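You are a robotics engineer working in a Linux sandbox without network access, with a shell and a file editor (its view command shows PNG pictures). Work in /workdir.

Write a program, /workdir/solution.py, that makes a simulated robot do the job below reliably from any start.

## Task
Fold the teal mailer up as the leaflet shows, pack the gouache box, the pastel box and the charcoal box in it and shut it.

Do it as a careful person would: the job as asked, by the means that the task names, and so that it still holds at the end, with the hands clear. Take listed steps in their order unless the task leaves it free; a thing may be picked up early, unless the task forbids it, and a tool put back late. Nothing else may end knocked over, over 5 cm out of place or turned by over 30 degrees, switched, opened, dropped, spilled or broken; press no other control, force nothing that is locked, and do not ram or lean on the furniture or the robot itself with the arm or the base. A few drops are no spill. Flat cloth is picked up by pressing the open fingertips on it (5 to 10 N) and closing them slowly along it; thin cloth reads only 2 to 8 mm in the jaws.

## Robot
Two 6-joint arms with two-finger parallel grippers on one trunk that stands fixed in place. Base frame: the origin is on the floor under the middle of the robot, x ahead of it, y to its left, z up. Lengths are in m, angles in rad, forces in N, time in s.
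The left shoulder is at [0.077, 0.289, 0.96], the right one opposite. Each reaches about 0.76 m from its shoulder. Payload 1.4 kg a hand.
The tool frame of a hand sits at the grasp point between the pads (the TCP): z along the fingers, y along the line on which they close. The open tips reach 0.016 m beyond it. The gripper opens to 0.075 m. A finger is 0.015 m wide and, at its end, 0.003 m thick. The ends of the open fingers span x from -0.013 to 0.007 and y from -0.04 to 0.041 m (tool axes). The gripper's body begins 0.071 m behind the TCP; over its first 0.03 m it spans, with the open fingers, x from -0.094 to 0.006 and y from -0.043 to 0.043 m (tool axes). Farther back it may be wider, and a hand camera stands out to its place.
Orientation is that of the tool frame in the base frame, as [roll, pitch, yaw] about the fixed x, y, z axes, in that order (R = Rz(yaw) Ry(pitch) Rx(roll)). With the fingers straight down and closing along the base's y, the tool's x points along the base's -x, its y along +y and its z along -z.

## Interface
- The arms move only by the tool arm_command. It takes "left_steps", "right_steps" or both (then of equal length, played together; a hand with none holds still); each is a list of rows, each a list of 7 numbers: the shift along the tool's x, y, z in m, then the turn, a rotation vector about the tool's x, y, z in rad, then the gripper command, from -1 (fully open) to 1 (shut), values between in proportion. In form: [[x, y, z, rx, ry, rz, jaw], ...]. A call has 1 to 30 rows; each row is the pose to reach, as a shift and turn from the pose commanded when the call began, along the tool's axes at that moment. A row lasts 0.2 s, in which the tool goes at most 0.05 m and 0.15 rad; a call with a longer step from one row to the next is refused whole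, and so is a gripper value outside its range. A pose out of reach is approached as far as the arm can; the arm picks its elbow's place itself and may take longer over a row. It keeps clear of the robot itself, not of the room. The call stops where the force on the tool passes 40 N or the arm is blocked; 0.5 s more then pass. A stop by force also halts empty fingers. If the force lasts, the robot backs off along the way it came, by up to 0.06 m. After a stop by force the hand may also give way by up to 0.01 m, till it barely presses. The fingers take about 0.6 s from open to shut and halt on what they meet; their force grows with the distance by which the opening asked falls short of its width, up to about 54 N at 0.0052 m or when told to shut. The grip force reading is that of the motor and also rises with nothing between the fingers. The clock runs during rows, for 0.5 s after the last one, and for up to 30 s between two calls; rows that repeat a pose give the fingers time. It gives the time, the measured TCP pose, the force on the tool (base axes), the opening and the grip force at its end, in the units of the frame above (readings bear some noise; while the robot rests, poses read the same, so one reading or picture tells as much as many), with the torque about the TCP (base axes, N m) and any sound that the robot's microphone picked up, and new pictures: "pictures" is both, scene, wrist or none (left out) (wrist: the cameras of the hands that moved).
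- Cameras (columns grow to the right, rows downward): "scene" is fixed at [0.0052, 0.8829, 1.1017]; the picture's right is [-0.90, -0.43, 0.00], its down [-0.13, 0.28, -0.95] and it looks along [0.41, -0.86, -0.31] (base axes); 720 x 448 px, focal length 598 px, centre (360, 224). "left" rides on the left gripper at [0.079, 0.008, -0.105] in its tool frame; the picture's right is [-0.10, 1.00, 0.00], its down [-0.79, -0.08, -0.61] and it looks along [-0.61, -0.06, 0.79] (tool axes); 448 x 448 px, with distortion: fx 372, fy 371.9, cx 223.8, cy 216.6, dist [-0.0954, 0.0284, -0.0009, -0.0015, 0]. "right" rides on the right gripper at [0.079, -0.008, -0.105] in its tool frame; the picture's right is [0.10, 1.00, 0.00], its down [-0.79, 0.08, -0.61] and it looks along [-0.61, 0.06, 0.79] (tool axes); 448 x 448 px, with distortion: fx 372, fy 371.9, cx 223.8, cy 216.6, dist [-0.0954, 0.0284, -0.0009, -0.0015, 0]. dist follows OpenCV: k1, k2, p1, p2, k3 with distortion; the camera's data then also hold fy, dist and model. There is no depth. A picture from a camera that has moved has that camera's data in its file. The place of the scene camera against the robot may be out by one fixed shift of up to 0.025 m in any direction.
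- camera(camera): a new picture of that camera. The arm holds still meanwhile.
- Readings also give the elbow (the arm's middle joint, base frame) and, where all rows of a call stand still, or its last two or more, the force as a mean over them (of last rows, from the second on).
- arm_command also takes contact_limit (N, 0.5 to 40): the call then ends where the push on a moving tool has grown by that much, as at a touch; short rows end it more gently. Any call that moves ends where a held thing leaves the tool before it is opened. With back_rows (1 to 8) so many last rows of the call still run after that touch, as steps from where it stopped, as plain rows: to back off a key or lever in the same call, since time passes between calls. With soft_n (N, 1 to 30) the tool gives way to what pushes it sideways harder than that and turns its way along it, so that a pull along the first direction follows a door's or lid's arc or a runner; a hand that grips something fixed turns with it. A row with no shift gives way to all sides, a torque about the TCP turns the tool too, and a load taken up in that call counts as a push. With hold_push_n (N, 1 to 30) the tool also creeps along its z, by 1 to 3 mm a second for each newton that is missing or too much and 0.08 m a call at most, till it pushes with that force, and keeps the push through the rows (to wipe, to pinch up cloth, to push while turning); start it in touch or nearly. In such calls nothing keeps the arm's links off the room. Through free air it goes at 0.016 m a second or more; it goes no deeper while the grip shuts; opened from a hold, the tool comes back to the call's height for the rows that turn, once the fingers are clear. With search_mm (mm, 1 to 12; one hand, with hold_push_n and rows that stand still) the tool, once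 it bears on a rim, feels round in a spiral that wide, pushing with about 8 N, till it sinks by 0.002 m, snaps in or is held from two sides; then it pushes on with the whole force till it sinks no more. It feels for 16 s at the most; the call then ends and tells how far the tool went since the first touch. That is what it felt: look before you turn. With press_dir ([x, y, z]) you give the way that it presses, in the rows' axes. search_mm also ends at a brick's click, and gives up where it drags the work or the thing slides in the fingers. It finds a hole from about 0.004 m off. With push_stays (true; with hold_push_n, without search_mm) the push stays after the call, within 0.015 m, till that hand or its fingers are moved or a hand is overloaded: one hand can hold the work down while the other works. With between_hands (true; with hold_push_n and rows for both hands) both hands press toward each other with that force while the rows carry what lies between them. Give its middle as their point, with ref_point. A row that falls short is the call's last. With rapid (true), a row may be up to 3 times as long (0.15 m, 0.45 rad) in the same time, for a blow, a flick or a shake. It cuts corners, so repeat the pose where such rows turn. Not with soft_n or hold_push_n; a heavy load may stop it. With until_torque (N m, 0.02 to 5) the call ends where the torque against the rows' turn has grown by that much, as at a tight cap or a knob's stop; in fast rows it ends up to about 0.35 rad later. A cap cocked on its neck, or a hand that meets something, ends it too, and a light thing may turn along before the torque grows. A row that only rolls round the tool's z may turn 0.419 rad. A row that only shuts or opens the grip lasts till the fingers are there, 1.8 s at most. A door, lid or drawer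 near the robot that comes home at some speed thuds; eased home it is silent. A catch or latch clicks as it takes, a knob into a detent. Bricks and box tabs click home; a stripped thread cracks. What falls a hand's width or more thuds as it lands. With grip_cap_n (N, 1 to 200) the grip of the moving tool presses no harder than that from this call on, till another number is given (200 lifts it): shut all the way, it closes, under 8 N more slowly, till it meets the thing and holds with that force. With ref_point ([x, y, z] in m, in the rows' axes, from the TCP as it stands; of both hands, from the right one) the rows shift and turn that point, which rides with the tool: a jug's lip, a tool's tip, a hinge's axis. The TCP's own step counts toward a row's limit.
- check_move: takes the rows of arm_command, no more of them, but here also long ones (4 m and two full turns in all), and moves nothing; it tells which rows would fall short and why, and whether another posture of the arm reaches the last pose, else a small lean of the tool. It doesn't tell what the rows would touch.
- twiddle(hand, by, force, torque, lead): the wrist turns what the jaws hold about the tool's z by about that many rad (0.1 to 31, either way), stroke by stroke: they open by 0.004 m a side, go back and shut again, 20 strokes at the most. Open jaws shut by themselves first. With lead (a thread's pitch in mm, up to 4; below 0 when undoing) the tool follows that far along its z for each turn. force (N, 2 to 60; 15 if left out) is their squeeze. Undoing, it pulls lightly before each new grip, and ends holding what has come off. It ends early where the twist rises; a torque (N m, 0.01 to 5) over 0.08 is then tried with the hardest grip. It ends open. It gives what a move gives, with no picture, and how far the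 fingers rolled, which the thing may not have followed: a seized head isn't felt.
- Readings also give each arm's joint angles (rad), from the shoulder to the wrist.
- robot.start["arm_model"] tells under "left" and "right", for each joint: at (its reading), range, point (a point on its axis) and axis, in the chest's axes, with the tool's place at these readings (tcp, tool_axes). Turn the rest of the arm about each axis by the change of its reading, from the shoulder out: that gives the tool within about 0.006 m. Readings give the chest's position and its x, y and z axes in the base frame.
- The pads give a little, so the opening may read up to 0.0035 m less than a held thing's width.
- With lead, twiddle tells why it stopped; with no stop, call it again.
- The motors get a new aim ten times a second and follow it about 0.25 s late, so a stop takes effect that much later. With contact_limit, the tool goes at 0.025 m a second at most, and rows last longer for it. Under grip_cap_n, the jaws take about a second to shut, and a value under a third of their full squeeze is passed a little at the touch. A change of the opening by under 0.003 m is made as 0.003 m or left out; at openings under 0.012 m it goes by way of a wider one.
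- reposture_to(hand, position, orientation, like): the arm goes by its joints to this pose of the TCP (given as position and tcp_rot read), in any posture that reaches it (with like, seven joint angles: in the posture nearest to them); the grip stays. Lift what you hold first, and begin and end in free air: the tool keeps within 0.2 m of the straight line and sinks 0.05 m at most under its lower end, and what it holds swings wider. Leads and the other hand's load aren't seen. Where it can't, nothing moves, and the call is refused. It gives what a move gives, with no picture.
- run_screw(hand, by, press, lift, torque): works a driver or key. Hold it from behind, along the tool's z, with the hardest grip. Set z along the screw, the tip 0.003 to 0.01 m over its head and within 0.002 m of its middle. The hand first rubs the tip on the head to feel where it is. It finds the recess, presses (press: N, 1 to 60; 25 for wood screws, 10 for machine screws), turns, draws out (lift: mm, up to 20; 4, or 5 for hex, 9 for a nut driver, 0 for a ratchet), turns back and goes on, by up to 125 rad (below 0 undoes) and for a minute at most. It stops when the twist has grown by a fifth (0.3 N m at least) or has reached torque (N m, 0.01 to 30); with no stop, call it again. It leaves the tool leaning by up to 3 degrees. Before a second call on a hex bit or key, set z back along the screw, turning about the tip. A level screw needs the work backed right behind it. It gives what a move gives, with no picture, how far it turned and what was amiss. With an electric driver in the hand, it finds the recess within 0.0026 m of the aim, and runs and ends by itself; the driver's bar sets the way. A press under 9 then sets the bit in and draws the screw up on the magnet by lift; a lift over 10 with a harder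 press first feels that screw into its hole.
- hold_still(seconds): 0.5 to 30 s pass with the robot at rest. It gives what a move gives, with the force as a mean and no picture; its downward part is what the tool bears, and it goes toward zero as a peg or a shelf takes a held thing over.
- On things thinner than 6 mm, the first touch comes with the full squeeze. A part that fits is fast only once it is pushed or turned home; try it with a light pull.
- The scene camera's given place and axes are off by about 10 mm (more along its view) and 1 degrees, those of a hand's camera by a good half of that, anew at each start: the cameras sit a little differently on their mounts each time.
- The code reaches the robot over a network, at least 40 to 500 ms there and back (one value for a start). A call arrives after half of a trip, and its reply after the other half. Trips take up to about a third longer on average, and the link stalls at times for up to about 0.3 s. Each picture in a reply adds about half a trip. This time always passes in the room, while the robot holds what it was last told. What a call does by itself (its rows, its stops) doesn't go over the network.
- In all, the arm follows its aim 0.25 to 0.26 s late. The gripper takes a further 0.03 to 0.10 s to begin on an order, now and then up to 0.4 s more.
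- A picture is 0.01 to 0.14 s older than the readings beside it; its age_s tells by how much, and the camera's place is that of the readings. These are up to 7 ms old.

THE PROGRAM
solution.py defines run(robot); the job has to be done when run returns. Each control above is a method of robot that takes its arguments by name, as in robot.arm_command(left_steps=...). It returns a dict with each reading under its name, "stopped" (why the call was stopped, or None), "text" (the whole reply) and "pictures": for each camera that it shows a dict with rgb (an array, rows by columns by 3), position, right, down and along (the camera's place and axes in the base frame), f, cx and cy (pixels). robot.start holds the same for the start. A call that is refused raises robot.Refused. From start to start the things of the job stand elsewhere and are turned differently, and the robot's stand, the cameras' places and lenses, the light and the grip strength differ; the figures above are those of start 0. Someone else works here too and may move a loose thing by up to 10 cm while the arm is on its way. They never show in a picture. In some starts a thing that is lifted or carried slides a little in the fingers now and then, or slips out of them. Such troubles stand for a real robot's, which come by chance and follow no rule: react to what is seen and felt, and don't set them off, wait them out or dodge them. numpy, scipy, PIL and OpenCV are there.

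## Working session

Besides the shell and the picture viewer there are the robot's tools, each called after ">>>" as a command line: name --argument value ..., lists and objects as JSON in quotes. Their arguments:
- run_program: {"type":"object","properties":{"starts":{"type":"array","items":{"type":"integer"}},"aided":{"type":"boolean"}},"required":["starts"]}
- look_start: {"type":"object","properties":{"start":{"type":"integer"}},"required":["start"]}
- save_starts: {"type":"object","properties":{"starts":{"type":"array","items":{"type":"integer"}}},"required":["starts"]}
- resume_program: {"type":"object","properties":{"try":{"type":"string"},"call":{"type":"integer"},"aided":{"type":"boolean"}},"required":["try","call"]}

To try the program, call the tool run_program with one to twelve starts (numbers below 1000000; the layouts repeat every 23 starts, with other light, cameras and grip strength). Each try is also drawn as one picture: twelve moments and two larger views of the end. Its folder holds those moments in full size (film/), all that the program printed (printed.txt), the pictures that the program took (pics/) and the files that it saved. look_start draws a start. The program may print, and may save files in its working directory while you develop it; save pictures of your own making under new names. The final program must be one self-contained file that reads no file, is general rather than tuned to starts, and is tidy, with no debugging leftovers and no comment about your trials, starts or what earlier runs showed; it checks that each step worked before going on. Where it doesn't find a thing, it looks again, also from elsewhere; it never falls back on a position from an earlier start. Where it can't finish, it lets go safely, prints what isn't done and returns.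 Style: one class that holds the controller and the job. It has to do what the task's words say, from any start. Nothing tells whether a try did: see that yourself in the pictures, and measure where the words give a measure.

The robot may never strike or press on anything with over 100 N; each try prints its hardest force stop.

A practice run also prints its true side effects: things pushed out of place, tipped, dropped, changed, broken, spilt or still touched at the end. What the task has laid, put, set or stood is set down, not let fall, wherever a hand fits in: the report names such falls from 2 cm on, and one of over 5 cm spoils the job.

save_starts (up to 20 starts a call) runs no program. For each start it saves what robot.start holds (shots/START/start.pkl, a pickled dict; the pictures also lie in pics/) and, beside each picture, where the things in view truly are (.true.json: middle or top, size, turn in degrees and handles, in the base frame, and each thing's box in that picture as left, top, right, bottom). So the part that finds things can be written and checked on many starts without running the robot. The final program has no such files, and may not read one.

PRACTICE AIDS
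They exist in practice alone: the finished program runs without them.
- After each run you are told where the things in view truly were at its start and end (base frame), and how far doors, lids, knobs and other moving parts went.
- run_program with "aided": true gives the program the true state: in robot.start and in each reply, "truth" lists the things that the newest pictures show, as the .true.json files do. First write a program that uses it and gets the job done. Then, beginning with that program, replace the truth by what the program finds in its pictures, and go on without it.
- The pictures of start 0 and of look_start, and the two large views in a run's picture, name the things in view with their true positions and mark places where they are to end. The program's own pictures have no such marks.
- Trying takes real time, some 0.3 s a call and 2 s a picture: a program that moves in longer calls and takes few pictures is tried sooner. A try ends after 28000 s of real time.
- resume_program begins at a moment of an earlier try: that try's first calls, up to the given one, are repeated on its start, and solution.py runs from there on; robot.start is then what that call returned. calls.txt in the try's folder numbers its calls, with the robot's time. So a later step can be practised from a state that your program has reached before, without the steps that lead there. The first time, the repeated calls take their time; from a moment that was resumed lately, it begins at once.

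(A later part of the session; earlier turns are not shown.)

```bash
cd /workdir && cat fin/42_push.py fin/50_state.py fin/52_move.py
```

```text
def push_options():
    """Where a fingertip may push the flat blank's rim: points, outward normals, and the blank's twist per metre."""
    middle, gyration, options = np.array([0, 0.052, 0]), 0.14, []
    spots = ((40, -125.5, -90), (80, -125.5, -90), (105, -123.5, -90), (149, -88, 0), (200, -55, -90), (238, -31, 0),
             (238, 31, 0), (200, 55, 90), (149, 88, 0), (144, 195, 0), (118, 222, 71), (82, 265, 0), (40, 300.5, 90),
             (5, 300.5, 90))
    for u, v, facing in spots:
        for s in (1, -1):
            point, normal = np.array([s * u, v, 0]) * MM, Rz(facing * DEG)[:, 0] * (s, 1, 1)
            for slant in (-0.25, 0, 0.25):
                force = -Rz(slant) @ normal
                spin = np.cross(point - middle, force) / gyration ** 2
                way = np.linalg.norm(force + np.cross(spin, point - middle))
                options.append((point, normal, (force - np.cross(spin, middle) + spin) / way))
    return map(np.array, zip(*options))


PUSH_POINTS, PUSH_NORMALS, PUSH_TWISTS = push_options()
PUSH_STEPS = np.arange(0, 0.151, 0.015)


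def pushed(place):
    """For each push and each length of it: where the blank gets to from a place, and where the fingertip is then."""
    angle = PUSH_TWISTS[:, 2:] * PUSH_STEPS
    chord = PUSH_STEPS * np.sinc(angle / (2 * math.pi))
    shift = (about(2, place[2] + angle / 2) @ (PUSH_TWISTS * (1, 1, 0))[:, None, :, None])[..., 0] * chord[..., None]
    places = place + shift + angle[..., None] * UP
    origins, axes = placed(places)
    touch = PUSH_POINTS[:, None] + PUSH_NORMALS[:, None] * np.where(PUSH_STEPS > 0, 0.001, 0.018)[:, None]
    return places, origins + (axes @ touch[..., None])[..., 0]


def from_base(hand, points):
    """The distance of points from the foot of an arm, and their bearing in degrees."""
    x, y = points[..., 0] - BASE_X, points[..., 1] - SIDE[hand] * BASE_Y
    return np.hypot(x, y), np.degrees(np.arctan2(y, x))


def pusher(hand, twist, tips, newtons=0):
    """The shut fingers on the table, leaning as the reach asks and twisted about themselves by so many degrees."""
    distance, bearing = from_base(hand, tips)
    lean = np.interp(distance, (0.2, 0.3, 0.44, 0.52, 0.7), (-15, 2, 2, 22, 46))
    return key(tips / MM, hand_axes(bearing, lean) @ Rz(twist * DEG), force=-newtons * UP)


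# How a box is taken: the hand's lean and roll (degrees), its offset along the box and its opening (mm).
Grasp = namedtuple("Grasp", "lean roll along opening")


def box_key(place, level, grasp, grip=False):
    """The key across a box that lies at a place, `level` mm above the table."""
    origin, axes = placed(place)
    R = hand_axes(np.degrees(place[..., 2]), grasp.lean, grasp.roll)
    return key(origin / MM + axes @ np.array([grasp.along, 0, level + 5]), R, grasp.opening, grip=grip)


def box_outline(name):
    """Points round the foot of a box, in its own axes."""
    length, width, _ = BOXES[name][0]
    return np.array([(a * length, b * width, 0) for a in (-0.5, -0.25, 0, 0.25, 0.5) for b in (-0.5, 0.5)]) * MM


# ---------------------------------------------------------------- the controller and the job

# What is known is one Kalman state: both arms' errors, the mailer's pose and its crease angles.
ARM = {"left": slice(0, N_ERROR), "right": slice(N_ERROR, 2 * N_ERROR)}
POSE = slice(2 * N_ERROR, 2 * N_ERROR + 6)  # the mailer's x, y, lift, and its turns about x, y, z
PLACE = POSE.start + np.array([0, 1, 5])
ANGLE = {name: POSE.stop + i for i, name in enumerate(CREASES)}
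N_STATE = POSE.stop + len(CREASES)
ANGLES = slice(POSE.stop, N_STATE)
SHOT_SPREAD = np.array([0.002] * 3 + [0.0006] * 3)  # the part of a camera's error that is new in each picture
LEVERS = np.r_[[2.0] * 3, [0.3] * 3, [0.06] * len(CREASES)]  # how much each part of the mailer's state matters
EAR_IN = 76  # degrees from which an ear does not hinder its side wall
BOX_LIKENESS = 0.62  # from which a box counts as seen
LEEWAY = 0.01  # that a box needs from the work
EDGE_UP = 6  # degrees from which a finger gets under a flap
AMPLE = 0.025  # room that is not worth adding to
SURVEY = {  # places (mm), headings and leans from which the hands see the whole table
    "left": ((320, 300, 990, 100, -10), (400, 300, 1030, 40, 20), (240, 360, 1000, 0, 10), (260, 200, 990, 30, 15),
             (360, 200, 1000, -60, 10), (360, 100, 1030, -60, 20), (300, 100, 1000, -20, 35)),
    "right": ((280, -200, 990, -100, -10), (320, -200, 990, -60, 20), (280, -360, 1010, 20, 10),
              (400, -200, 1030, 0, 20), (400, -100, 1030, 20, 20), (360, -200, 1000, 60, 10), (300, -20, 990, 60, 15)),
}


class MailerJob:
    def __init__(self, robot):
        self.robot, self.reply = robot, dict(robot.start)
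        self.x = np.r_[ERROR_MEAN, ERROR_MEAN, np.zeros(N_STATE - POSE.start)]
        self.P = np.diag(np.r_[ERROR_SPREAD, ERROR_SPREAD, np.full(N_STATE - POSE.start, 1e-4)] ** 2)
        self.command, self.aim = {}, {}
        for hand in HANDS:
            self.settle(hand)
        self.room = {"unknown": Block(np.array([0.5, 0, 0.5]), np.eye(3), np.array([1, 1, 0.44]))}
        self.boxes, self.last_view, self.random = {}, {}, np.random.default_rng(1)
        self.places, self.holds, self.clicks = {}, {}, 0
        self.beneath, self.handled, self.parked, self.packed = {}, [], [], []
        self.finished, self.locked = [], {"left": False, "right": False}

    # ------------------------------------------------------------ what is known

    def assume(self, index, value, spread):
        self.x[index] = value
        self.P[index, :] = self.P[:, index] = 0
        self.P[index, index] = np.square(spread)

    def doubt(self, shift, turn_degrees, creases=0.0):
        """Allows for the mailer having slid and turned, and for its creases having given way, by about so much."""
        spread = np.r_[shift, shift, 0, 0, 0, turn_degrees * DEG, np.full(len(CREASES), creases * DEG)]
        self.P[POSE.start:, POSE.start:] += np.diag(spread ** 2)

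    def expect(self, angles, spread):
        for name, degrees in angles.items():
            self.assume(ANGLE[name], degrees * DEG, spread * DEG)

    def loose(self):
        """Where in the state the creases are whose angles are hardly known."""
        return [n for n in ANGLE.values() if self.P[n, n] > (6 * DEG) ** 2]

    def angle(self, name):
        return self.x[ANGLE[name]] / DEG

    def mailer(self, x=None):
        """The mailer's origin and axes in the base frame."""
        px, py, lift, roll, pitch, yaw = (self.x if x is None else x)[POSE]
        return np.array([px, py, TABLE_Z + lift]), turn((roll, pitch, 0)) @ Rz(yaw)

    def true_pose(self, hand, p, R):
        error = error_terms(hand, p, R) @ self.x[ARM[hand]]
        return p + error[3:], turn(error[:3]) @ R

    def pose_to_read(self, hand, p, R):
        """The pose that a hand reads when it truly is at p, R."""
        read_p, read_R = p, R
        for _ in range(3):
            error = error_terms(hand, read_p, read_R) @ self.x[ARM[hand]]
            read_p, read_R = p - error[..., 3:], turn(-error[..., :3]) @ R
        return read_p, read_R

    def camera(self, view, x=None, shot=0.0):
        error = view.terms @ (self.x if x is None else x)[ARM[view.hand]] + shot
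        return view.place + error[3:], turn(error[:3]) @ view.axes

    # ------------------------------------------------------------ moving the hands

    def call(self, control, **arguments):
        reply = getattr(self.robot, control)(**arguments)
        self.reply.update(reply)
        self.clicks += str(reply.get("heard", "")).count("click")
        return reply

    def wait(self, seconds):
        self.call("hold_still", seconds=seconds)

    def read(self, hand):
        R = Rotation.from_euler("xyz", self.reply[hand + "_tcp_rot"]).as_matrix()
        return np.array(self.reply[hand + "_position"]), R

    def width(self, hand):
        return self.reply[hand + "_gripper_width"]

    def where(self, hand):
        """The key at which a hand truly is."""
        p, R = self.true_pose(hand, *self.read(hand))
        return Key(p + R @ TIP, R, self.width(hand), hand in self.aim and self.aim[hand].grip, np.zeros(3))

    def settle(self, hand):
        """Takes the place where a hand has come to rest as its aim."""
        self.command[hand], self.aim[hand] = self.read(hand), self.where(hand)

    def order(self, hand, k):
        """The pose to command for a key, and the joints' room there; soft joints are sent on by what its force bends."""
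        p, R = self.pose_to_read(hand, k.tip - k.R @ TIP, k.R)
        q, room = solve_arm(hand, p, R)
        if k.force.any():
            points, axes, _, _ = chain(hand, q)
            torque = (np.cross(axes, (p + R @ TIP)[..., None, :] - points) * k.force[..., None, :]).sum(-1)
            p, R = chain(hand, q + torque / STIFFNESS)[2:]
            room = np.minimum(room, solve_arm(hand, p, R)[1])
        return p, R, room

    def orders(self, hand, keys):
        """Keys with their poses, led in from the pose now commanded in steps that the robot accepts."""
        rows, (p0, R0) = [], self.command[hand]
        for k in keys:
            p1, R1, room = self.order(hand, k)
            if room < -0.02:
                raise RuntimeError(f"the {hand} hand cannot reach its aim")
            spin = turn_vector(R0.T @ R1)
            count = 1 + int(max(np.linalg.norm(p1 - p0) / 0.047, np.linalg.norm(spin) / 0.143))
            rows += [(k, p0 + (p1 - p0) * t, R0 @ turn(spin * t)) for t in np.arange(1, count + 1) / count]
            p0, R0 = p1, R1
        return rows

    def play(self, hand, keys, **options):
        """Takes a hand through keys, one a row, and raises an error if it is stopped."""
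        rows, restarts = self.orders(hand, keys), 0
        while rows:
            p0, R0 = self.command[hand]
            steps = {hand + "_steps": []}
            for k, p, R in rows[:30]:
                spin, jaw = turn_vector(R0.T @ R), 1.0 if k.grip else 1 - 2 * max(k.width, 1.1 * MM) / OPENING
                if np.linalg.norm(spin) > 1.6:
                    break
                steps[hand + "_steps"].append([*map(float, R0.T @ (p - p0)), *map(float, spin), max(float(jaw), -1.0)])
            count = len(steps[hand + "_steps"])
            reply = self.call("arm_command", **steps, **options)
            self.aim[hand], self.command[hand] = rows[count - 1][0], rows[count - 1][1:]
            stopped = reply["stopped"] or ""
            too_hard = "blocked" in stopped and np.linalg.norm(self.aim[hand].force) > 9
            if (too_hard or "held thing left" in stopped) and restarts < 9:
                # The robot takes card that slides along a finger for a thing that is lost, and a hard push for a block.
                row, restarts = int(stopped.split("row ")[1].split()[0]), restarts + 1
                self.command = {h: self.read(h) for h in HANDS}
                if self.aim[OTHER[hand]].force.any():
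                    self.play(OTHER[hand], [self.aim[OTHER[hand]]])
                rows = self.orders(hand, [k._replace(force=k.force * (0.8 if too_hard else 1)) for k, _, _ in rows[row - 1:]])
            elif stopped or any("reach" in name for name in reply):
                for h in HANDS if stopped else (hand,):
                    self.settle(h)
                raise RuntimeError(f"the {hand} hand was stopped: {stopped or 'out of reach'}")
            else:
                rows = rows[count:]

    def move(self, hand, *keys, speed=0.12, spin=0.55, hold=0, exact=False, **options):
        """Goes straight from key to key; with `exact`, it then makes up for what friction has left over."""
        a, rows = self.aim[hand], []
        for b in keys:
            twist = turn_vector(a.R.T @ b.R)
            seconds = max(np.linalg.norm(b.tip - a.tip) / speed, np.linalg.norm(twist) / spin,
                          np.linalg.norm(b.force - a.force) / 25, 0.01)
            count = math.ceil(5 * seconds)
            for t in np.arange(1, count + 1) / count:
                width = b.width if a.grip else a.width + (b.width - a.width) * t
                rows.append(Key(a.tip + (b.tip - a.tip) * t, a.R @ turn(twist * t), width, b.grip,
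                                a.force + (b.force - a.force) * t))
            a = b
        self.play(hand, rows + rows[-1:] * hold, **options)
        miss = a.tip - self.where(hand).tip
        if exact and 2 * MM < np.linalg.norm(miss) < 10 * MM:
            self.move(hand, a._replace(tip=a.tip + miss), speed=0.05)

    def trace(self, hand, keys, speed=0.06):
        """Goes through keys against a load, adding the force that makes up for each step's lag."""
        extra = np.zeros(3)
        for k in keys:
            self.move(hand, k._replace(force=k.force + extra), speed=speed)
            lag = k.tip - self.where(hand).tip
            extra = np.clip(extra + 0.7 * stiffness_at(hand, joints_at(hand, k)[0], k.tip) @ lag, -12, 12)

    def clearance(self, hand, q, opening, load=None):
        """How much room an arm, and a load that it holds (balls in tool axes), has at these postures."""
        balls, radii = body_balls(hand, q, opening), BODY_RADII
        gap = (block_gap(PLATFORM, balls) - radii)[..., :-3].min(-1) - 0.01
        if load is not None:
            p, R = chain(hand, q)[2:]
            balls = np.concatenate([balls, p[..., None, :] + load[:, :3] @ transposed(R)], -2)
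            radii = np.r_[radii, load[:, 3]]
        gaps = balls[..., 2] - TABLE_Z - 0.02
        origin, axes = self.mailer()
        for name, (R, t) in panel_frames(self.x[ANGLES]).items():
            gaps = np.minimum(gaps, panel_gap(name, ((balls - origin) @ axes - t) @ R))
        for block in (*self.room.values(), *map(self.block_of, self.boxes)):
            gaps = np.minimum(gaps, block_gap(block, balls))
        gaps = np.minimum(gaps, least_gaps(balls, 0.015, self.arm_balls(OTHER[hand])[12:], BODY_RADII[12:]))
        return np.minimum(gap, (gaps - radii).min(-1))

    def arm_balls(self, hand):
        k = self.where(hand)
        return body_balls(hand, joints_at(hand, k)[0], k.width)

    def route(self, hand, start, goal, opening, load):
        """Postures between which an arm goes straight, by its joints, through free air."""
        weight, ends = np.array([0.4, 0.4, 0.35, 0.25, 0.2, 0.1]), np.array([start, goal])
        tight = self.clearance(hand, ends, opening, load) - 0.003

        def apart(a, b):
            return np.linalg.norm((a - b) * weight, axis=-1)

        def free(a, b):
            path = np.linspace(a, b, 2 + int(apart(a, b) / 0.015))
            needed = np.minimum((tight + 0.15 * apart(path[:, None], ends)).min(1), 0.025)
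            return (self.clearance(hand, path, opening, load) >= needed).all()

        way, trees, random = [start, goal], ([[start]], [[goal]]), np.random.default_rng(1)
        for n in range(0 if free(start, goal) else 900):
            tree, other = trees[n % 2], trees[1 - n % 2]
            q = tree[random.integers(len(tree))][-1]
            q = q + random.normal(size=6) * 0.05 / weight + (other[0][0] - q) * random.uniform(0, 0.4)
            q = np.clip(q, Q_LOW + 0.15, Q_HIGH - 0.15)
            near, far = (min(branches, key=lambda branch: apart(branch[-1], q)) for branches in (tree, other))
            if free(near[-1], q):
                tree.append(near + [q])
                if free(far[-1], q):
                    way = (tree[-1] + far[::-1])[::1 - 2 * (n % 2)]
                    break
            if n == 899:
                raise NoWay(f"the {hand} hand finds no free way")
        short, i = [start], 0
        while i < len(way) - 1:
            i = next(j for j in range(len(way) - 1, i, -1) if j == i + 1 or free(way[i], way[j]))
            short.append(way[i])
        return short

    def travel(self, hand, goal, load=None):
        """Takes a hand to a key by a free way."""
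        now = self.aim[hand]
        way = self.route(hand, joints_at(hand, now)[0], joints_at(hand, goal)[0], max(goal.width, now.width), load)
        rows = []
        for a, b in zip(way, way[1:]):
            p, R = chain(hand, np.linspace(a, b, 21))[2:]
            spins = turn_vector(transposed(R[:-1]) @ R[1:])
            count = 1 + int(20 * max(np.linalg.norm(np.diff(p, axis=0), axis=1).max() / 0.035,
                                     np.linalg.norm(spins, axis=1).max() / 0.125))
            places = zip(*chain(hand, np.linspace(a, b, count + 1)[1:])[2:])
            rows += [goal._replace(tip=p + R @ TIP, R=R) for p, R in places]
        self.play(hand, rows)

    def park(self, hand):
        rest = key((250, 300 * SIDE[hand], 990), hand_axes(0, 10), 75)
        if np.linalg.norm(self.aim[hand].tip - rest.tip) > 0.01:
            self.travel(hand, rest)
```

```bash
cd /workdir && cat fin/54_see.py fin/55_fit.py fin/55_search.py fin/56_survey.py fin/57_room.py fin/58_look.py
```

```text
    # ------------------------------------------------------------ looking

    def snap(self, hand):
        picture = self.call("camera", camera=hand)["pictures"][hand]
        view = make_view(hand, picture, *self.read(hand), self.width(hand), self.arm_balls(OTHER[hand]))
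        self.mask_arms(view)
        self.last_view[hand] = view
        return view

    def behind_arms(self, view, px):
        """Which pixels the hand itself or the other arm covers."""
        eye, eye_axes = self.camera(view)
        p, R = self.true_pose(view.hand, view.p, view.R)
        own = p + (BALLS + BALL_TRAVEL * view.opening)[:-7] @ R.T
        doubt = 2 * math.sqrt(self.P.diagonal()[ARM[view.hand]][-2])
        radii = np.r_[BALL_RADII[:-7] + np.clip(doubt, 0.002, 0.005), BODY_RADII + 0.008]
        covered = behind_balls(rays(view, px), (np.r_[own, view.other_arm] - eye) @ eye_axes, radii)
        return covered.reshape(px.shape[:-1]) | (px[..., 1] > 0.84 * view.size[1])

    def mask_arms(self, view):
        grid = np.stack(np.meshgrid(*[(np.arange(n // 3) + 0.5) * n / (n // 3) for n in view.size]), -1)
        covered = cv2.morphologyEx(self.behind_arms(view, grid).astype(np.uint8), cv2.MORPH_CLOSE, np.ones((7, 7)))
        view.hidden = cv2.resize(covered.astype(np.float32), tuple(map(int, view.size)))

    def rectify(self, view, image, points):
        """What an image of a view shows at a grid of points, and where it shows them at all."""
        eye, eye_axes = self.camera(view)
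        px, seen = pixels(view, (points - eye) @ eye_axes)
        return sample(image, px), seen & (sample(view.hidden, px) < 0.01)

    def find_blank(self, views):
        """Searches the whole table for the flat blank."""
        step = 5 * MM
        grid, votes, count = table_grid(step), 0.0, 0.0
        for view in views:
            teal, seen = self.rectify(view, view.teal, grid)
            votes, count = votes + seen * np.clip((teal - 0.3) * 10, -1, 1), count + seen
        at, yaw, score = match_blank(votes / np.maximum(count, 1), step)
        return np.array([*grid[at][:2], yaw]), score

    def see_fingertip(self, view, tip, pixel):
        """Learns the camera's seat from the pixel at which it shows a point that is fixed to the tool."""
        seat = slice(ARM[view.hand].start + 27, ARM[view.hand].stop)
        place, axes = view.R.T @ (view.place - view.p), view.R.T @ view.axes

        def pixel_at(s):
            return pixels(view, (tip - place - s[3:]) @ (turn(s[:3]) @ axes))[0]

        now = pixel_at(self.x[seat])
        H = np.zeros((2, N_STATE))
        H[:, seat] = np.array([pixel_at(self.x[seat] + 1e-5 * e) - now for e in np.eye(6)]).T / 1e-5
        gain = self.P @ H.T @ np.linalg.inv(H @ self.P @ H.T + np.eye(2) * 0.6 ** 2)
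        self.x = self.x + gain @ (pixel - now)
        self.P = self.P - gain @ H @ self.P

    def see_fingertips(self, views):
        """Finds both open fingertips in the mean of a camera's pictures, where all else is blurred."""
        view, image = views[-1], np.mean([view.light for view in views], 0)
        for side in (-1, 1):
            tip = TIP + (0, side * 0.039, 0)
            pixel = fingertip_pixel(image, pixels(view, (view.p + view.R @ tip - view.place) @ view.axes)[0])
            if pixel is not None:
                self.see_fingertip(view, tip, pixel)

    def expected_edges(self, view, x, shot=0.0):
        """Where teal is to end in a picture: pixels, normals, how they move along these with the state, and panels."""
        origin, axes = self.mailer(x)
        eye, eye_axes = self.camera(view, x, shot)
        frames = {name: (axes @ R, origin + axes @ t) for name, (R, t) in panel_frames(x[ANGLES]).items()}
        points, outward, face = (np.empty_like(EDGE_POINTS) for _ in range(3))
        for name, (R, t) in frames.items():
            own = EDGE_OWNERS == name
            points[own], outward[own], face[own] = EDGE_POINTS[own] @ R.T + t, EDGE_NORMALS[own] @ R.T, R[:, 2]
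        sight, along = unit(points - eye), np.cross(face, outward)
        facing, aside = (sight * face).sum(1), unit(np.cross(sight, along))
        aside *= np.sign((aside * outward).sum(1))[:, None]
        points += np.where(EDGE_CREASES[:, None], aside, -np.sign(facing)[:, None] * face) * CARD / 2
        px, seen = pixels(view, (points - eye) @ eye_axes)
        seen &= np.abs(facing) > 0.2
        pixel = np.linalg.norm(points - eye, axis=1) / view.focal[0]
        strip = ~EDGE_CREASES & (-(sight * outward).sum(1) * CARD > 1.5 * pixel)  # the cut face shows, and is brown
        for name, (R, t) in frames.items():
            near, beyond = (panel_hit(name, (eye - t) @ R, (points + out * pixel[:, None] * aside - t) @ R) for out in (-2, 3))
            seen &= (EDGE_OWNERS == name) | ((near > 1) & (beyond > 1) & (strip | np.isinf(beyond)))
        points, aside, px, owners = points[seen], aside[seen], px[seen], EDGE_OWNERS[seen]
        slope = np.stack([pixels(view, (points + 1e-4 * e - eye) @ eye_axes)[0] - px for e in np.eye(3)], -1) / 1e-4
        normal = unit(np.einsum("nij,nj->ni", slope, along[seen])[:, ::-1] * (1, -1) + 1e-9)
        pull = np.einsum("ni,nij->nj", normal, slope)
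        sign = np.sign((pull * aside).sum(1))[:, None]
        normal, pull = normal * sign, pull * sign
        H = np.zeros((len(px), N_STATE + 6))
        H[:, N_STATE:] = -np.c_[np.cross(points - eye, pull), pull]
        H[:, ARM[view.hand]] = H[:, N_STATE:] @ view.terms
        H[:, POSE] = np.c_[pull, np.cross(points - origin, pull)]
        for name in set(owners):
            own = owners == name
            while name != "base":
                parent, at, axis, _, _ = PANELS[name]
                R, t = frames[name]
                H[own, ANGLE[name]] = np.cross(points[own] - R @ at - t, pull[own]) @ (R @ axis)
                name = parent
        return px, normal, H, owners

    def fit(self, views, start, limits=(25, 15, 9, 5, 3, 3)):
        """Fits the state to the teal edges in pictures, without keeping it."""
        prior, P = np.r_[self.x, np.zeros(6 * len(views))], block_diag(self.P, *[np.diag(SHOT_SPREAD ** 2)] * len(views))
        x, after = np.r_[start, prior[N_STATE:]], P
        prior[self.loose()] = start[self.loose()]
        for limit in limits:
            parts = []
            for n, view in enumerate(views):
                shot = slice(N_STATE + 6 * n, N_STATE + 6 * n + 6)
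                px, normal, own, owners = self.expected_edges(view, x[:N_STATE], x[shot])
                H = np.zeros((len(px), len(x)))
                H[:, :N_STATE], H[:, shot] = own[:, :N_STATE], own[:, N_STATE:]
                reach = np.clip(3 * np.sqrt(((H @ P) * H).sum(1)), 3, limit)
                parts.append((H, reach, owners, *teal_edges(view, px, normal, reach)))
            H, reach, owners, free, found, offset = map(np.concatenate, zip(*parts))
            miss, linearised, scale = offset, x, np.maximum(reach / 4, 0.8)
            for _ in range(4):
                weight = found / (1 + (miss / scale) ** 2) / (2.5 * scale) ** 2
                after = np.linalg.solve(np.eye(len(P)) + P @ (H.T * weight) @ H, P)
                x = prior + after @ (H.T @ (weight * (offset + H @ (linearised - prior))))
                miss = offset - H @ (x - linearised)
        return SimpleNamespace(x=x[:N_STATE], P=(after + after.T)[:N_STATE, :N_STATE] / 2, expected=owners[free],
                               matched=owners[found & (np.abs(miss) < 1.5)])

    def corner_slopes(self, view, states):
        """Where all panels' corners lie for a camera, as x / z and y / z, for each of many states."""
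        error = states[:, ARM[view.hand]] @ view.terms.T
        eye, eye_axes = view.place + error[:, 3:], turn(error[:, :3]) @ view.axes
        origin, axes = placed(states[:, PLACE])
        local = (panel_corners(states[:, ANGLES]) @ transposed(axes) + (origin - eye)[:, None]) @ eye_axes
        return local[..., :2] / np.maximum(local[..., 2:], 0.01)

    def outline_scores(self, view, states, size=120, focal=90):
        """How much teal, less how much else, the mailer covers in a picture in each state; and all the teal there is."""
        steps = (np.arange(size) - size // 2) / focal
        px, seen = pixels(view, np.dstack([*np.meshgrid(steps, steps), np.ones((size, size))]))
        votes = cv2.blur(np.clip((view.teal - 0.28) * 10, -1, 1) * (view.hidden < 0.01), (3, 3))
        votes = sample(votes, px) * seen
        corners = np.round((self.corner_slopes(view, states) * focal + size // 2) * 16).astype(np.int32)
        scores = np.empty(len(states))
        for n, outlines in enumerate(zip(*np.split(corners, CORNER_ENDS, 1))):
            shape = np.zeros(votes.shape, np.uint8)
            for outline in outlines:
                cv2.fillConvexPoly(shape, outline, 1, shift=4)
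            scores[n] = (votes * shape).sum()
        return scores, np.maximum(votes, 0).sum()

    def search(self, views):
        """The state, among the likely ones, in which the mailer's outline best matches the teal in the pictures."""
        values, vectors = np.linalg.eigh(self.P)
        steps = (vectors * np.sqrt(np.maximum(values, 0))).T
        effects = []
        for view in views:
            px = self.corner_slopes(view, self.x + np.r_[0 * steps[:1], 0.01 * steps]) * view.focal
            weight = 100 / np.maximum(np.abs(px[0] / view.centre).max(1), 1) ** 4
            effects.append(((px[1:] - px[0]) * weight[:, None]).reshape(len(steps), -1))
        ways, strengths, _ = np.linalg.svd(np.hstack(effects), full_matrices=False)
        steps = ways[:, :np.clip((strengths > 10).sum(), 1, 14)].T @ steps
        random, best = np.random.default_rng(1), np.zeros((1, len(steps)))
        for count, spread in ((300, 1.3), (150, 0.6), (150, 0.35), (100, 0.2), (100, 0.1), (100, 0.05)):
            moves = random.normal(size=(count, len(steps))) * (random.random((count, len(steps))) < 0.5 + spread / 2)
            trials = np.r_[best, best.mean(0)[None], best[random.integers(len(best), size=count)] + spread * moves]
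            scores = sum(self.outline_scores(view, self.x + trials @ steps)[0] for view in views)
            best = trials[np.argsort(6 * (trials ** 2).sum(1) - scores)[:10]]
        return self.x + best[0] @ steps


    def agreement(self, view, x):
        """How much the edges in a picture speak for a state."""
        px, normal, _, _ = self.expected_edges(view, x)
        free, found, _ = teal_edges(view, px, normal, np.full(len(px), 3.0))
        return found.sum() - 0.33 * free.sum()

    def make_out(self, views):
        """The state that best explains some pictures: first by the outline, then crease by crease, then by all edges."""
        x = self.fit(views, self.search(views)).x
        for n in self.loose() * (2 if len(self.loose()) > 1 else 1):
            spread = math.sqrt(self.P[n, n])
            angles = np.r_[x[n], self.x[n] + np.arange(-min(3 * spread, 1.4), min(3 * spread, 1.4), 3 * DEG)]
            trials = np.where(np.arange(N_STATE) == n, angles[:, None], x)
            scores = sum(self.outline_scores(view, trials)[0] for view in views) / 12 - ((angles - self.x[n]) / spread) ** 2 / 2
            x = max((score + sum(self.agreement(view, trial) for view in views), k, trial)
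                    for k, (score, trial) in enumerate(zip(scores, trials)) if score > scores.max() - 15)[2]
        return self.fit(views, x, (7, 4, 3, 3))
    def survey(self, hands):
        """Pictures of the whole table from high above it."""
        views = []
        for hand in hands:
            self.park(OTHER[hand])
            for x, y, z, heading, lean in SURVEY[hand]:
                k = key((x, y, z), hand_axes(heading, lean), 75)
                if self.clearance(hand, joints_at(hand, k)[0], k.width) > 0:
                    self.travel(hand, k)
                    views.append(self.snap(hand))
        return views

    def calibration_poses(self, hand, count):
        """Varied poses from which a hand sees the blank."""
        centre, random, keys = self.mailer()[0], np.random.default_rng(1), []
        for _ in range(20000):
            tip = centre + random.uniform((-0.16, -0.17, 0.04), (0.08, 0.17, 0.17))
            R = hand_axes(*random.uniform((-97, -23, -35), (97, 35, 35)))
            eye, sight = tip + R @ (0.073, 0, -0.12), R @ (-0.61, 0, 0.79)
            if sight[2] > -0.55 or eye[0] < 0.24 or eye[2] < 0.88 or tip[0] < 0.25:
                continue
            k = key(tip / MM, R, 75)
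            q, room = joints_at(hand, k)
            aimed = np.linalg.norm(eye + sight * (centre[2] - eye[2]) / sight[2] - centre) < 0.1
            if aimed and room > 0.2 and self.clearance(hand, q, k.width) > 0.015:
                keys.append((q[5], k))
            if len(keys) == count:
                break
        return [k for _, k in sorted(keys, key=lambda pair: pair[0])]

    def learn_from(self, view):
        found = self.fit([view], self.search([view]), (60, 40, 25, 15, 9, 5, 3, 3))
        if len(found.matched) > 25:
            self.x, self.P = found.x, found.P

    def calibrate(self, count):
        """Learns both arms' errors from close pictures of the flat blank."""
        views = []
        for hand in HANDS[::-1]:
            self.park(OTHER[hand])
            for k in self.calibration_poses(hand, count):
                self.travel(hand, k)
                views.append(self.snap(hand))
                self.learn_from(views[-1])
        return views

    def get_bearings(self):
        """Finds the blank, the room and the boxes, and learns how the hands lie off their readings."""
        for hand in HANDS:
            self.move(hand, opened(shifted(self.aim[hand], 0, 0, max(0, 990 - self.aim[hand].tip[2] / MM)), 75))
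        views = self.survey(HANDS)
        place, score = self.find_blank(views)
        if score < 0.3:
            raise RuntimeError("the mailer is not to be seen")
        self.assume(PLACE, place, (0.02, 0.02, 0.08))
        for hand in HANDS:
            self.see_fingertips([view for view in views if view.hand == hand])
        for view in views:
            self.mask_arms(view)
        cover = np.array([self.outline_scores(view, self.x[None])[0][0] for view in views])
        for n in np.argsort(-cover)[:(cover > 100).sum()]:
            self.learn_from(views[n])
        self.map_room(views, 0.015)
        close = self.calibrate(9)
        self.map_room(views + close, 0)
        self.P -= self.P[:, PLACE] @ np.linalg.solve(self.P[np.ix_(PLACE, PLACE)] + 1e-8 * np.eye(3), self.P[PLACE])
        self.note_boxes(views + close)
        self.places = {name: self.best_place(*list(STAGES)[n:n + (3 if 0 < n < 8 else 1)]) for n, name in enumerate(STAGES)}

    def find_leaflet(self, views):
        """The middle of the leaflet's foot and its turn, from its teal drawings."""
        marks, weights = leaflet_marks()
        step, slices = 0.01, {}
        for height in set(marks[:, 2]):
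            found = [self.rectify(view, view.teal, table_grid(step, TABLE_Z + height)) for view in views]
            count = sum(seen for _, seen in found)
            slices[height] = sum(seen * np.clip(teal, 0, 0.3) for teal, seen in found) / (count + 0.3)
        best, grid = (-1.0, None), table_grid(step)
        for yaw in np.arange(-170, -9, 4) * DEG:
            cells = np.round(marks @ Rz(yaw).T / step).astype(int)
            score = sum(w * np.roll(slices[z], -cell[:2], (0, 1)) for w, z, cell in zip(weights, marks[:, 2], cells))
            score = score * (grid @ Rz(yaw)[:, 1] > LEAFLET_TO_EDGE + 0.08)
            at = np.unravel_index(score.argmax(), score.shape)
            best = max(best, (score[at], (*grid[at][:2], yaw)))
        trials = np.array(best[1]) + np.random.default_rng(1).normal(size=(600, 3)) * (0.01, 0.01, 0.04)
        points = np.c_[trials[:, :2], np.full(len(trials), TABLE_Z)][:, None] + marks @ about(2, -trials[:, 2])
        found = [self.rectify(view, view.teal, points) for view in views]
        teal = sum(seen * np.clip(teal, 0, 0.3) for teal, seen in found) / (sum(seen for _, seen in found) + 0.3)
        if best[0] < 0.06:
            raise RuntimeError("the leaflet is not to be seen")
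        return trials[np.argsort(teal @ weights)[-25:]].mean(0)

    def map_room(self, views, margin):
        """Finds the leaflet, the table's edges, the parapet round it and the things on its far part."""
        x, y, yaw = self.find_leaflet(views)
        foot, axes, step = np.array([x, y, TABLE_Z]), Rz(yaw), 5 * MM
        a, b = np.meshgrid(np.arange(-1.0, 0.5, step), np.arange(0.02 - LEAFLET_TO_EDGE, -0.02, step), indexing="ij")
        grid = foot + np.stack([a, b, np.full_like(a, 0.01)], -1) @ axes.T
        found = [self.rectify(view, opponents(view.rgb)[..., 1:], grid) for view in views]
        colour = np.ma.median(np.ma.array([c for c, _ in found], mask=[np.dstack([~s, ~s]) for _, s in found]), 0)
        colour = (colour - np.ma.median(colour[np.abs(a) < 0.2], 0)).filled(0)
        warmth = np.median(colour.sum(2), 1)
        rise = np.convolve(warmth, [1] * 6 + [-1] * 6, "same")
        end = a[np.where((a[:, 0] > LEAFLET_WIDTH / 2 - 0.03) & (a[:, 0] < 0.42), rise, -9).argmax(), 0]
        origin, mailer_axes = self.mailer()
        blank = np.min([panel_gap(name, (grid - origin) @ mailer_axes) for name in PANELS], 0) < 0.025 + margin
        gaudy = (np.linalg.norm(colour, axis=2) > 0.3) & ~blank & (grid[..., 0] > PLATFORM.half[0] + 0.04)
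        gaudy = cv2.erode((gaudy & (grid[..., 1] > origin[1])).astype(np.uint8), np.ones((3, 3)))
        others = a[gaudy > 0].max() + 0.012 if gaudy.any() else a.min()

        def block(low, high):
            low, high = np.array(low) - margin, np.array(high) + margin
            return Block(foot + axes @ (low + high) / 2, axes, (high - low) / 2)

        tilted, half = axes @ Rx(-LEAFLET_LEAN), np.array([LEAFLET_WIDTH, 0.1, LEAFLET_HEIGHT]) / 2
        self.table = block((others, -LEAFLET_TO_EDGE, 0), (end, 0.22, 0))
        self.room = {"leaflet": Block(foot + tilted @ (half * (0, 1, 1)), tilted, half + margin + 0.005),
                     "stand": block((-half[0], 0.1, -0.1), (half[0], 0.3, 0.14)),
                     "back parapet": block((-2, 0.2, -1), (1, 1, PARAPET_TOP - TABLE_Z)),
                     "end parapet": block((end, -2, -1), (1, 1, PARAPET_TOP - TABLE_Z)),
                     "lip": block((end - PARAPET_LIP, -2, PARAPET_TOP - TABLE_Z - 0.04), (1, 1, PARAPET_TOP - TABLE_Z)),
                     "other things": block((-2, -LEAFLET_TO_EDGE, -0.1), (others, 0.03, 0.028))}

    def match_box(self, view, name, around, reach, yaws, step, height, detail=False):
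        """The best likeness, and the place and turn that give it, of a box within reach of a point."""
        distance = np.linalg.norm(view.place - (*around, TABLE_Z))
        image = opponents(cv2.GaussianBlur(view.rgb, (0, 0), max(0.4 * step, 0.7 * MM) * view.focal[0] / distance))
        template, best = box_template(name, step), (0.0, (*around, 0.0))
        counts = np.array(template.shape[:2]) + 2 * int(reach / step)
        flat = np.stack(np.meshgrid(*[(np.arange(n) - (n - 1) / 2) * step for n in counts], [0.0], indexing="ij"), -1)
        for yaw in yaws:
            grid = (*around, TABLE_Z + height) + flat[:, :, 0] @ Rz(yaw).T
            found, seen = self.rectify(view, image, grid)
            score = likeness(sharpened(found), seen, sharpened(template)) if detail else likeness(found, seen, template)
            at = np.unravel_index(score.argmax(), score.shape)
            middle = (grid[at] + grid[at[0] + template.shape[0] - 1, at[1] + template.shape[1] - 1]) / 2
            best = max(best, (score[at], (*middle[:2], yaw)))
        return best

    def see_box(self, view, name, around, reach, level=0.0):
        """Searches a picture for a box, coarsely and then finely."""
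        height = level + BOXES[name][0][2] * MM
        score, place = self.match_box(view, name, around, reach, np.arange(0, 360, 8) * DEG, 3 * MM, height)
        if score > 0.4:
            yaws = place[2] + np.arange(-6, 6.1, 1.5) * DEG
            score, place = self.match_box(view, name, place[:2], 9 * MM, yaws, 1 * MM, height)
            score = (score + self.match_box(view, name, place[:2], 1 * MM, place[2:], 1 * MM, height, True)[0]) / 2
        return score, np.array(place)

    def find_boxes(self, views, names):
        """Looks for boxes all over the part of the table that each picture shows."""
        grid, sightings = table_grid(0.02), {name: [] for name in names}
        for view in views:
            seen = self.rectify(view, view.light, grid)[1] & (block_gap(self.table, grid) < 0.02)
            seen &= np.linalg.norm(grid - view.place, axis=-1) < 0.62
            if seen.sum() > 20:
                centre, reach = cv2.minEnclosingCircle(grid[seen][:, :2].astype(np.float32))
                for name in names:
                    score, place = self.see_box(view, name, centre, reach)
                    if block_gap(self.table, box_block(name, place).centre) < 0.03:
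                        sightings[name].append((score, place))
        return sightings

    def viewpoints(self, hand, target, count, distances=(0.24, 0.42)):
        """Keys, with the fingers open, from which a hand's camera has a point well in its picture."""
        R = hand_axes(*self.random.uniform((-180, -25, -55), (180, 55, 55), (8000, 3)).T)
        sight = R @ SIGHT
        eye = target - sight * self.random.uniform(*distances, (len(R), 1))
        keys = key((eye + R @ (TIP - EYE)) / MM, R, 75)
        q, room = joints_at(hand, keys)
        fit = np.flatnonzero((room > 0.2) & (sight[:, 2] < -0.3) & (eye[:, 0] > 0.2))[:6 * count]
        fit = fit[self.clearance(hand, q[fit], OPENING) > 0.03][:count]
        return [keys._replace(tip=keys.tip[n], R=R[n]) for n in fit]

    def doubt_after(self, view, known):
        """How uncertain the mailer's edges would still be after a picture."""
        px, _, H, _ = self.expected_edges(view, known.x)
        H = H[~self.behind_arms(view, px)] if len(H) else H
        P = block_diag(known.P, np.diag(SHOT_SPREAD ** 2))
        after = np.linalg.solve(np.eye(len(P)) + P @ H.T @ H / 8 ** 2, P)
        return after.diagonal()[POSE.start:N_STATE] @ LEVERS ** 2

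    def go_to_see(self, hand, known):
        """Takes a hand to where its camera tells most about what is not known of the mailer."""
        origin, axes = self.mailer(known.x)
        corners, options = panel_corners(known.x[ANGLES]), []
        camera = SimpleNamespace(**{**vars(self.last_view[hand]), "opening": OPENING, "other_arm": self.arm_balls(OTHER[hand])})
        for target in (corners.mean(0), *(0.6 * corners[self.random.integers(len(corners), size=5)])):
            for k in self.viewpoints(hand, origin + axes @ target, 8):
                way = np.abs(joints_at(hand, k)[0] - joints_at(hand, self.aim[hand])[0]).max()
                options.append((self.doubt_after(view_from(camera, *self.order(hand, k)[:2]), known) * (1 + 0.1 * way), k))
        for _, k in sorted(options, key=lambda option: option[0])[:4]:
            try:
                return self.travel(hand, k)
            except NoWay:
                continue

    def look(self, hand, least=2):
        """Finds the mailer's place and creases anew with a free hand."""
        views, known = [], self
        while len(views) < least:
            self.go_to_see(hand, known)
            views.append(self.snap(hand))
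            known = self.fit(views, self.search(views))
        self.x, self.P = known.x, known.P
```

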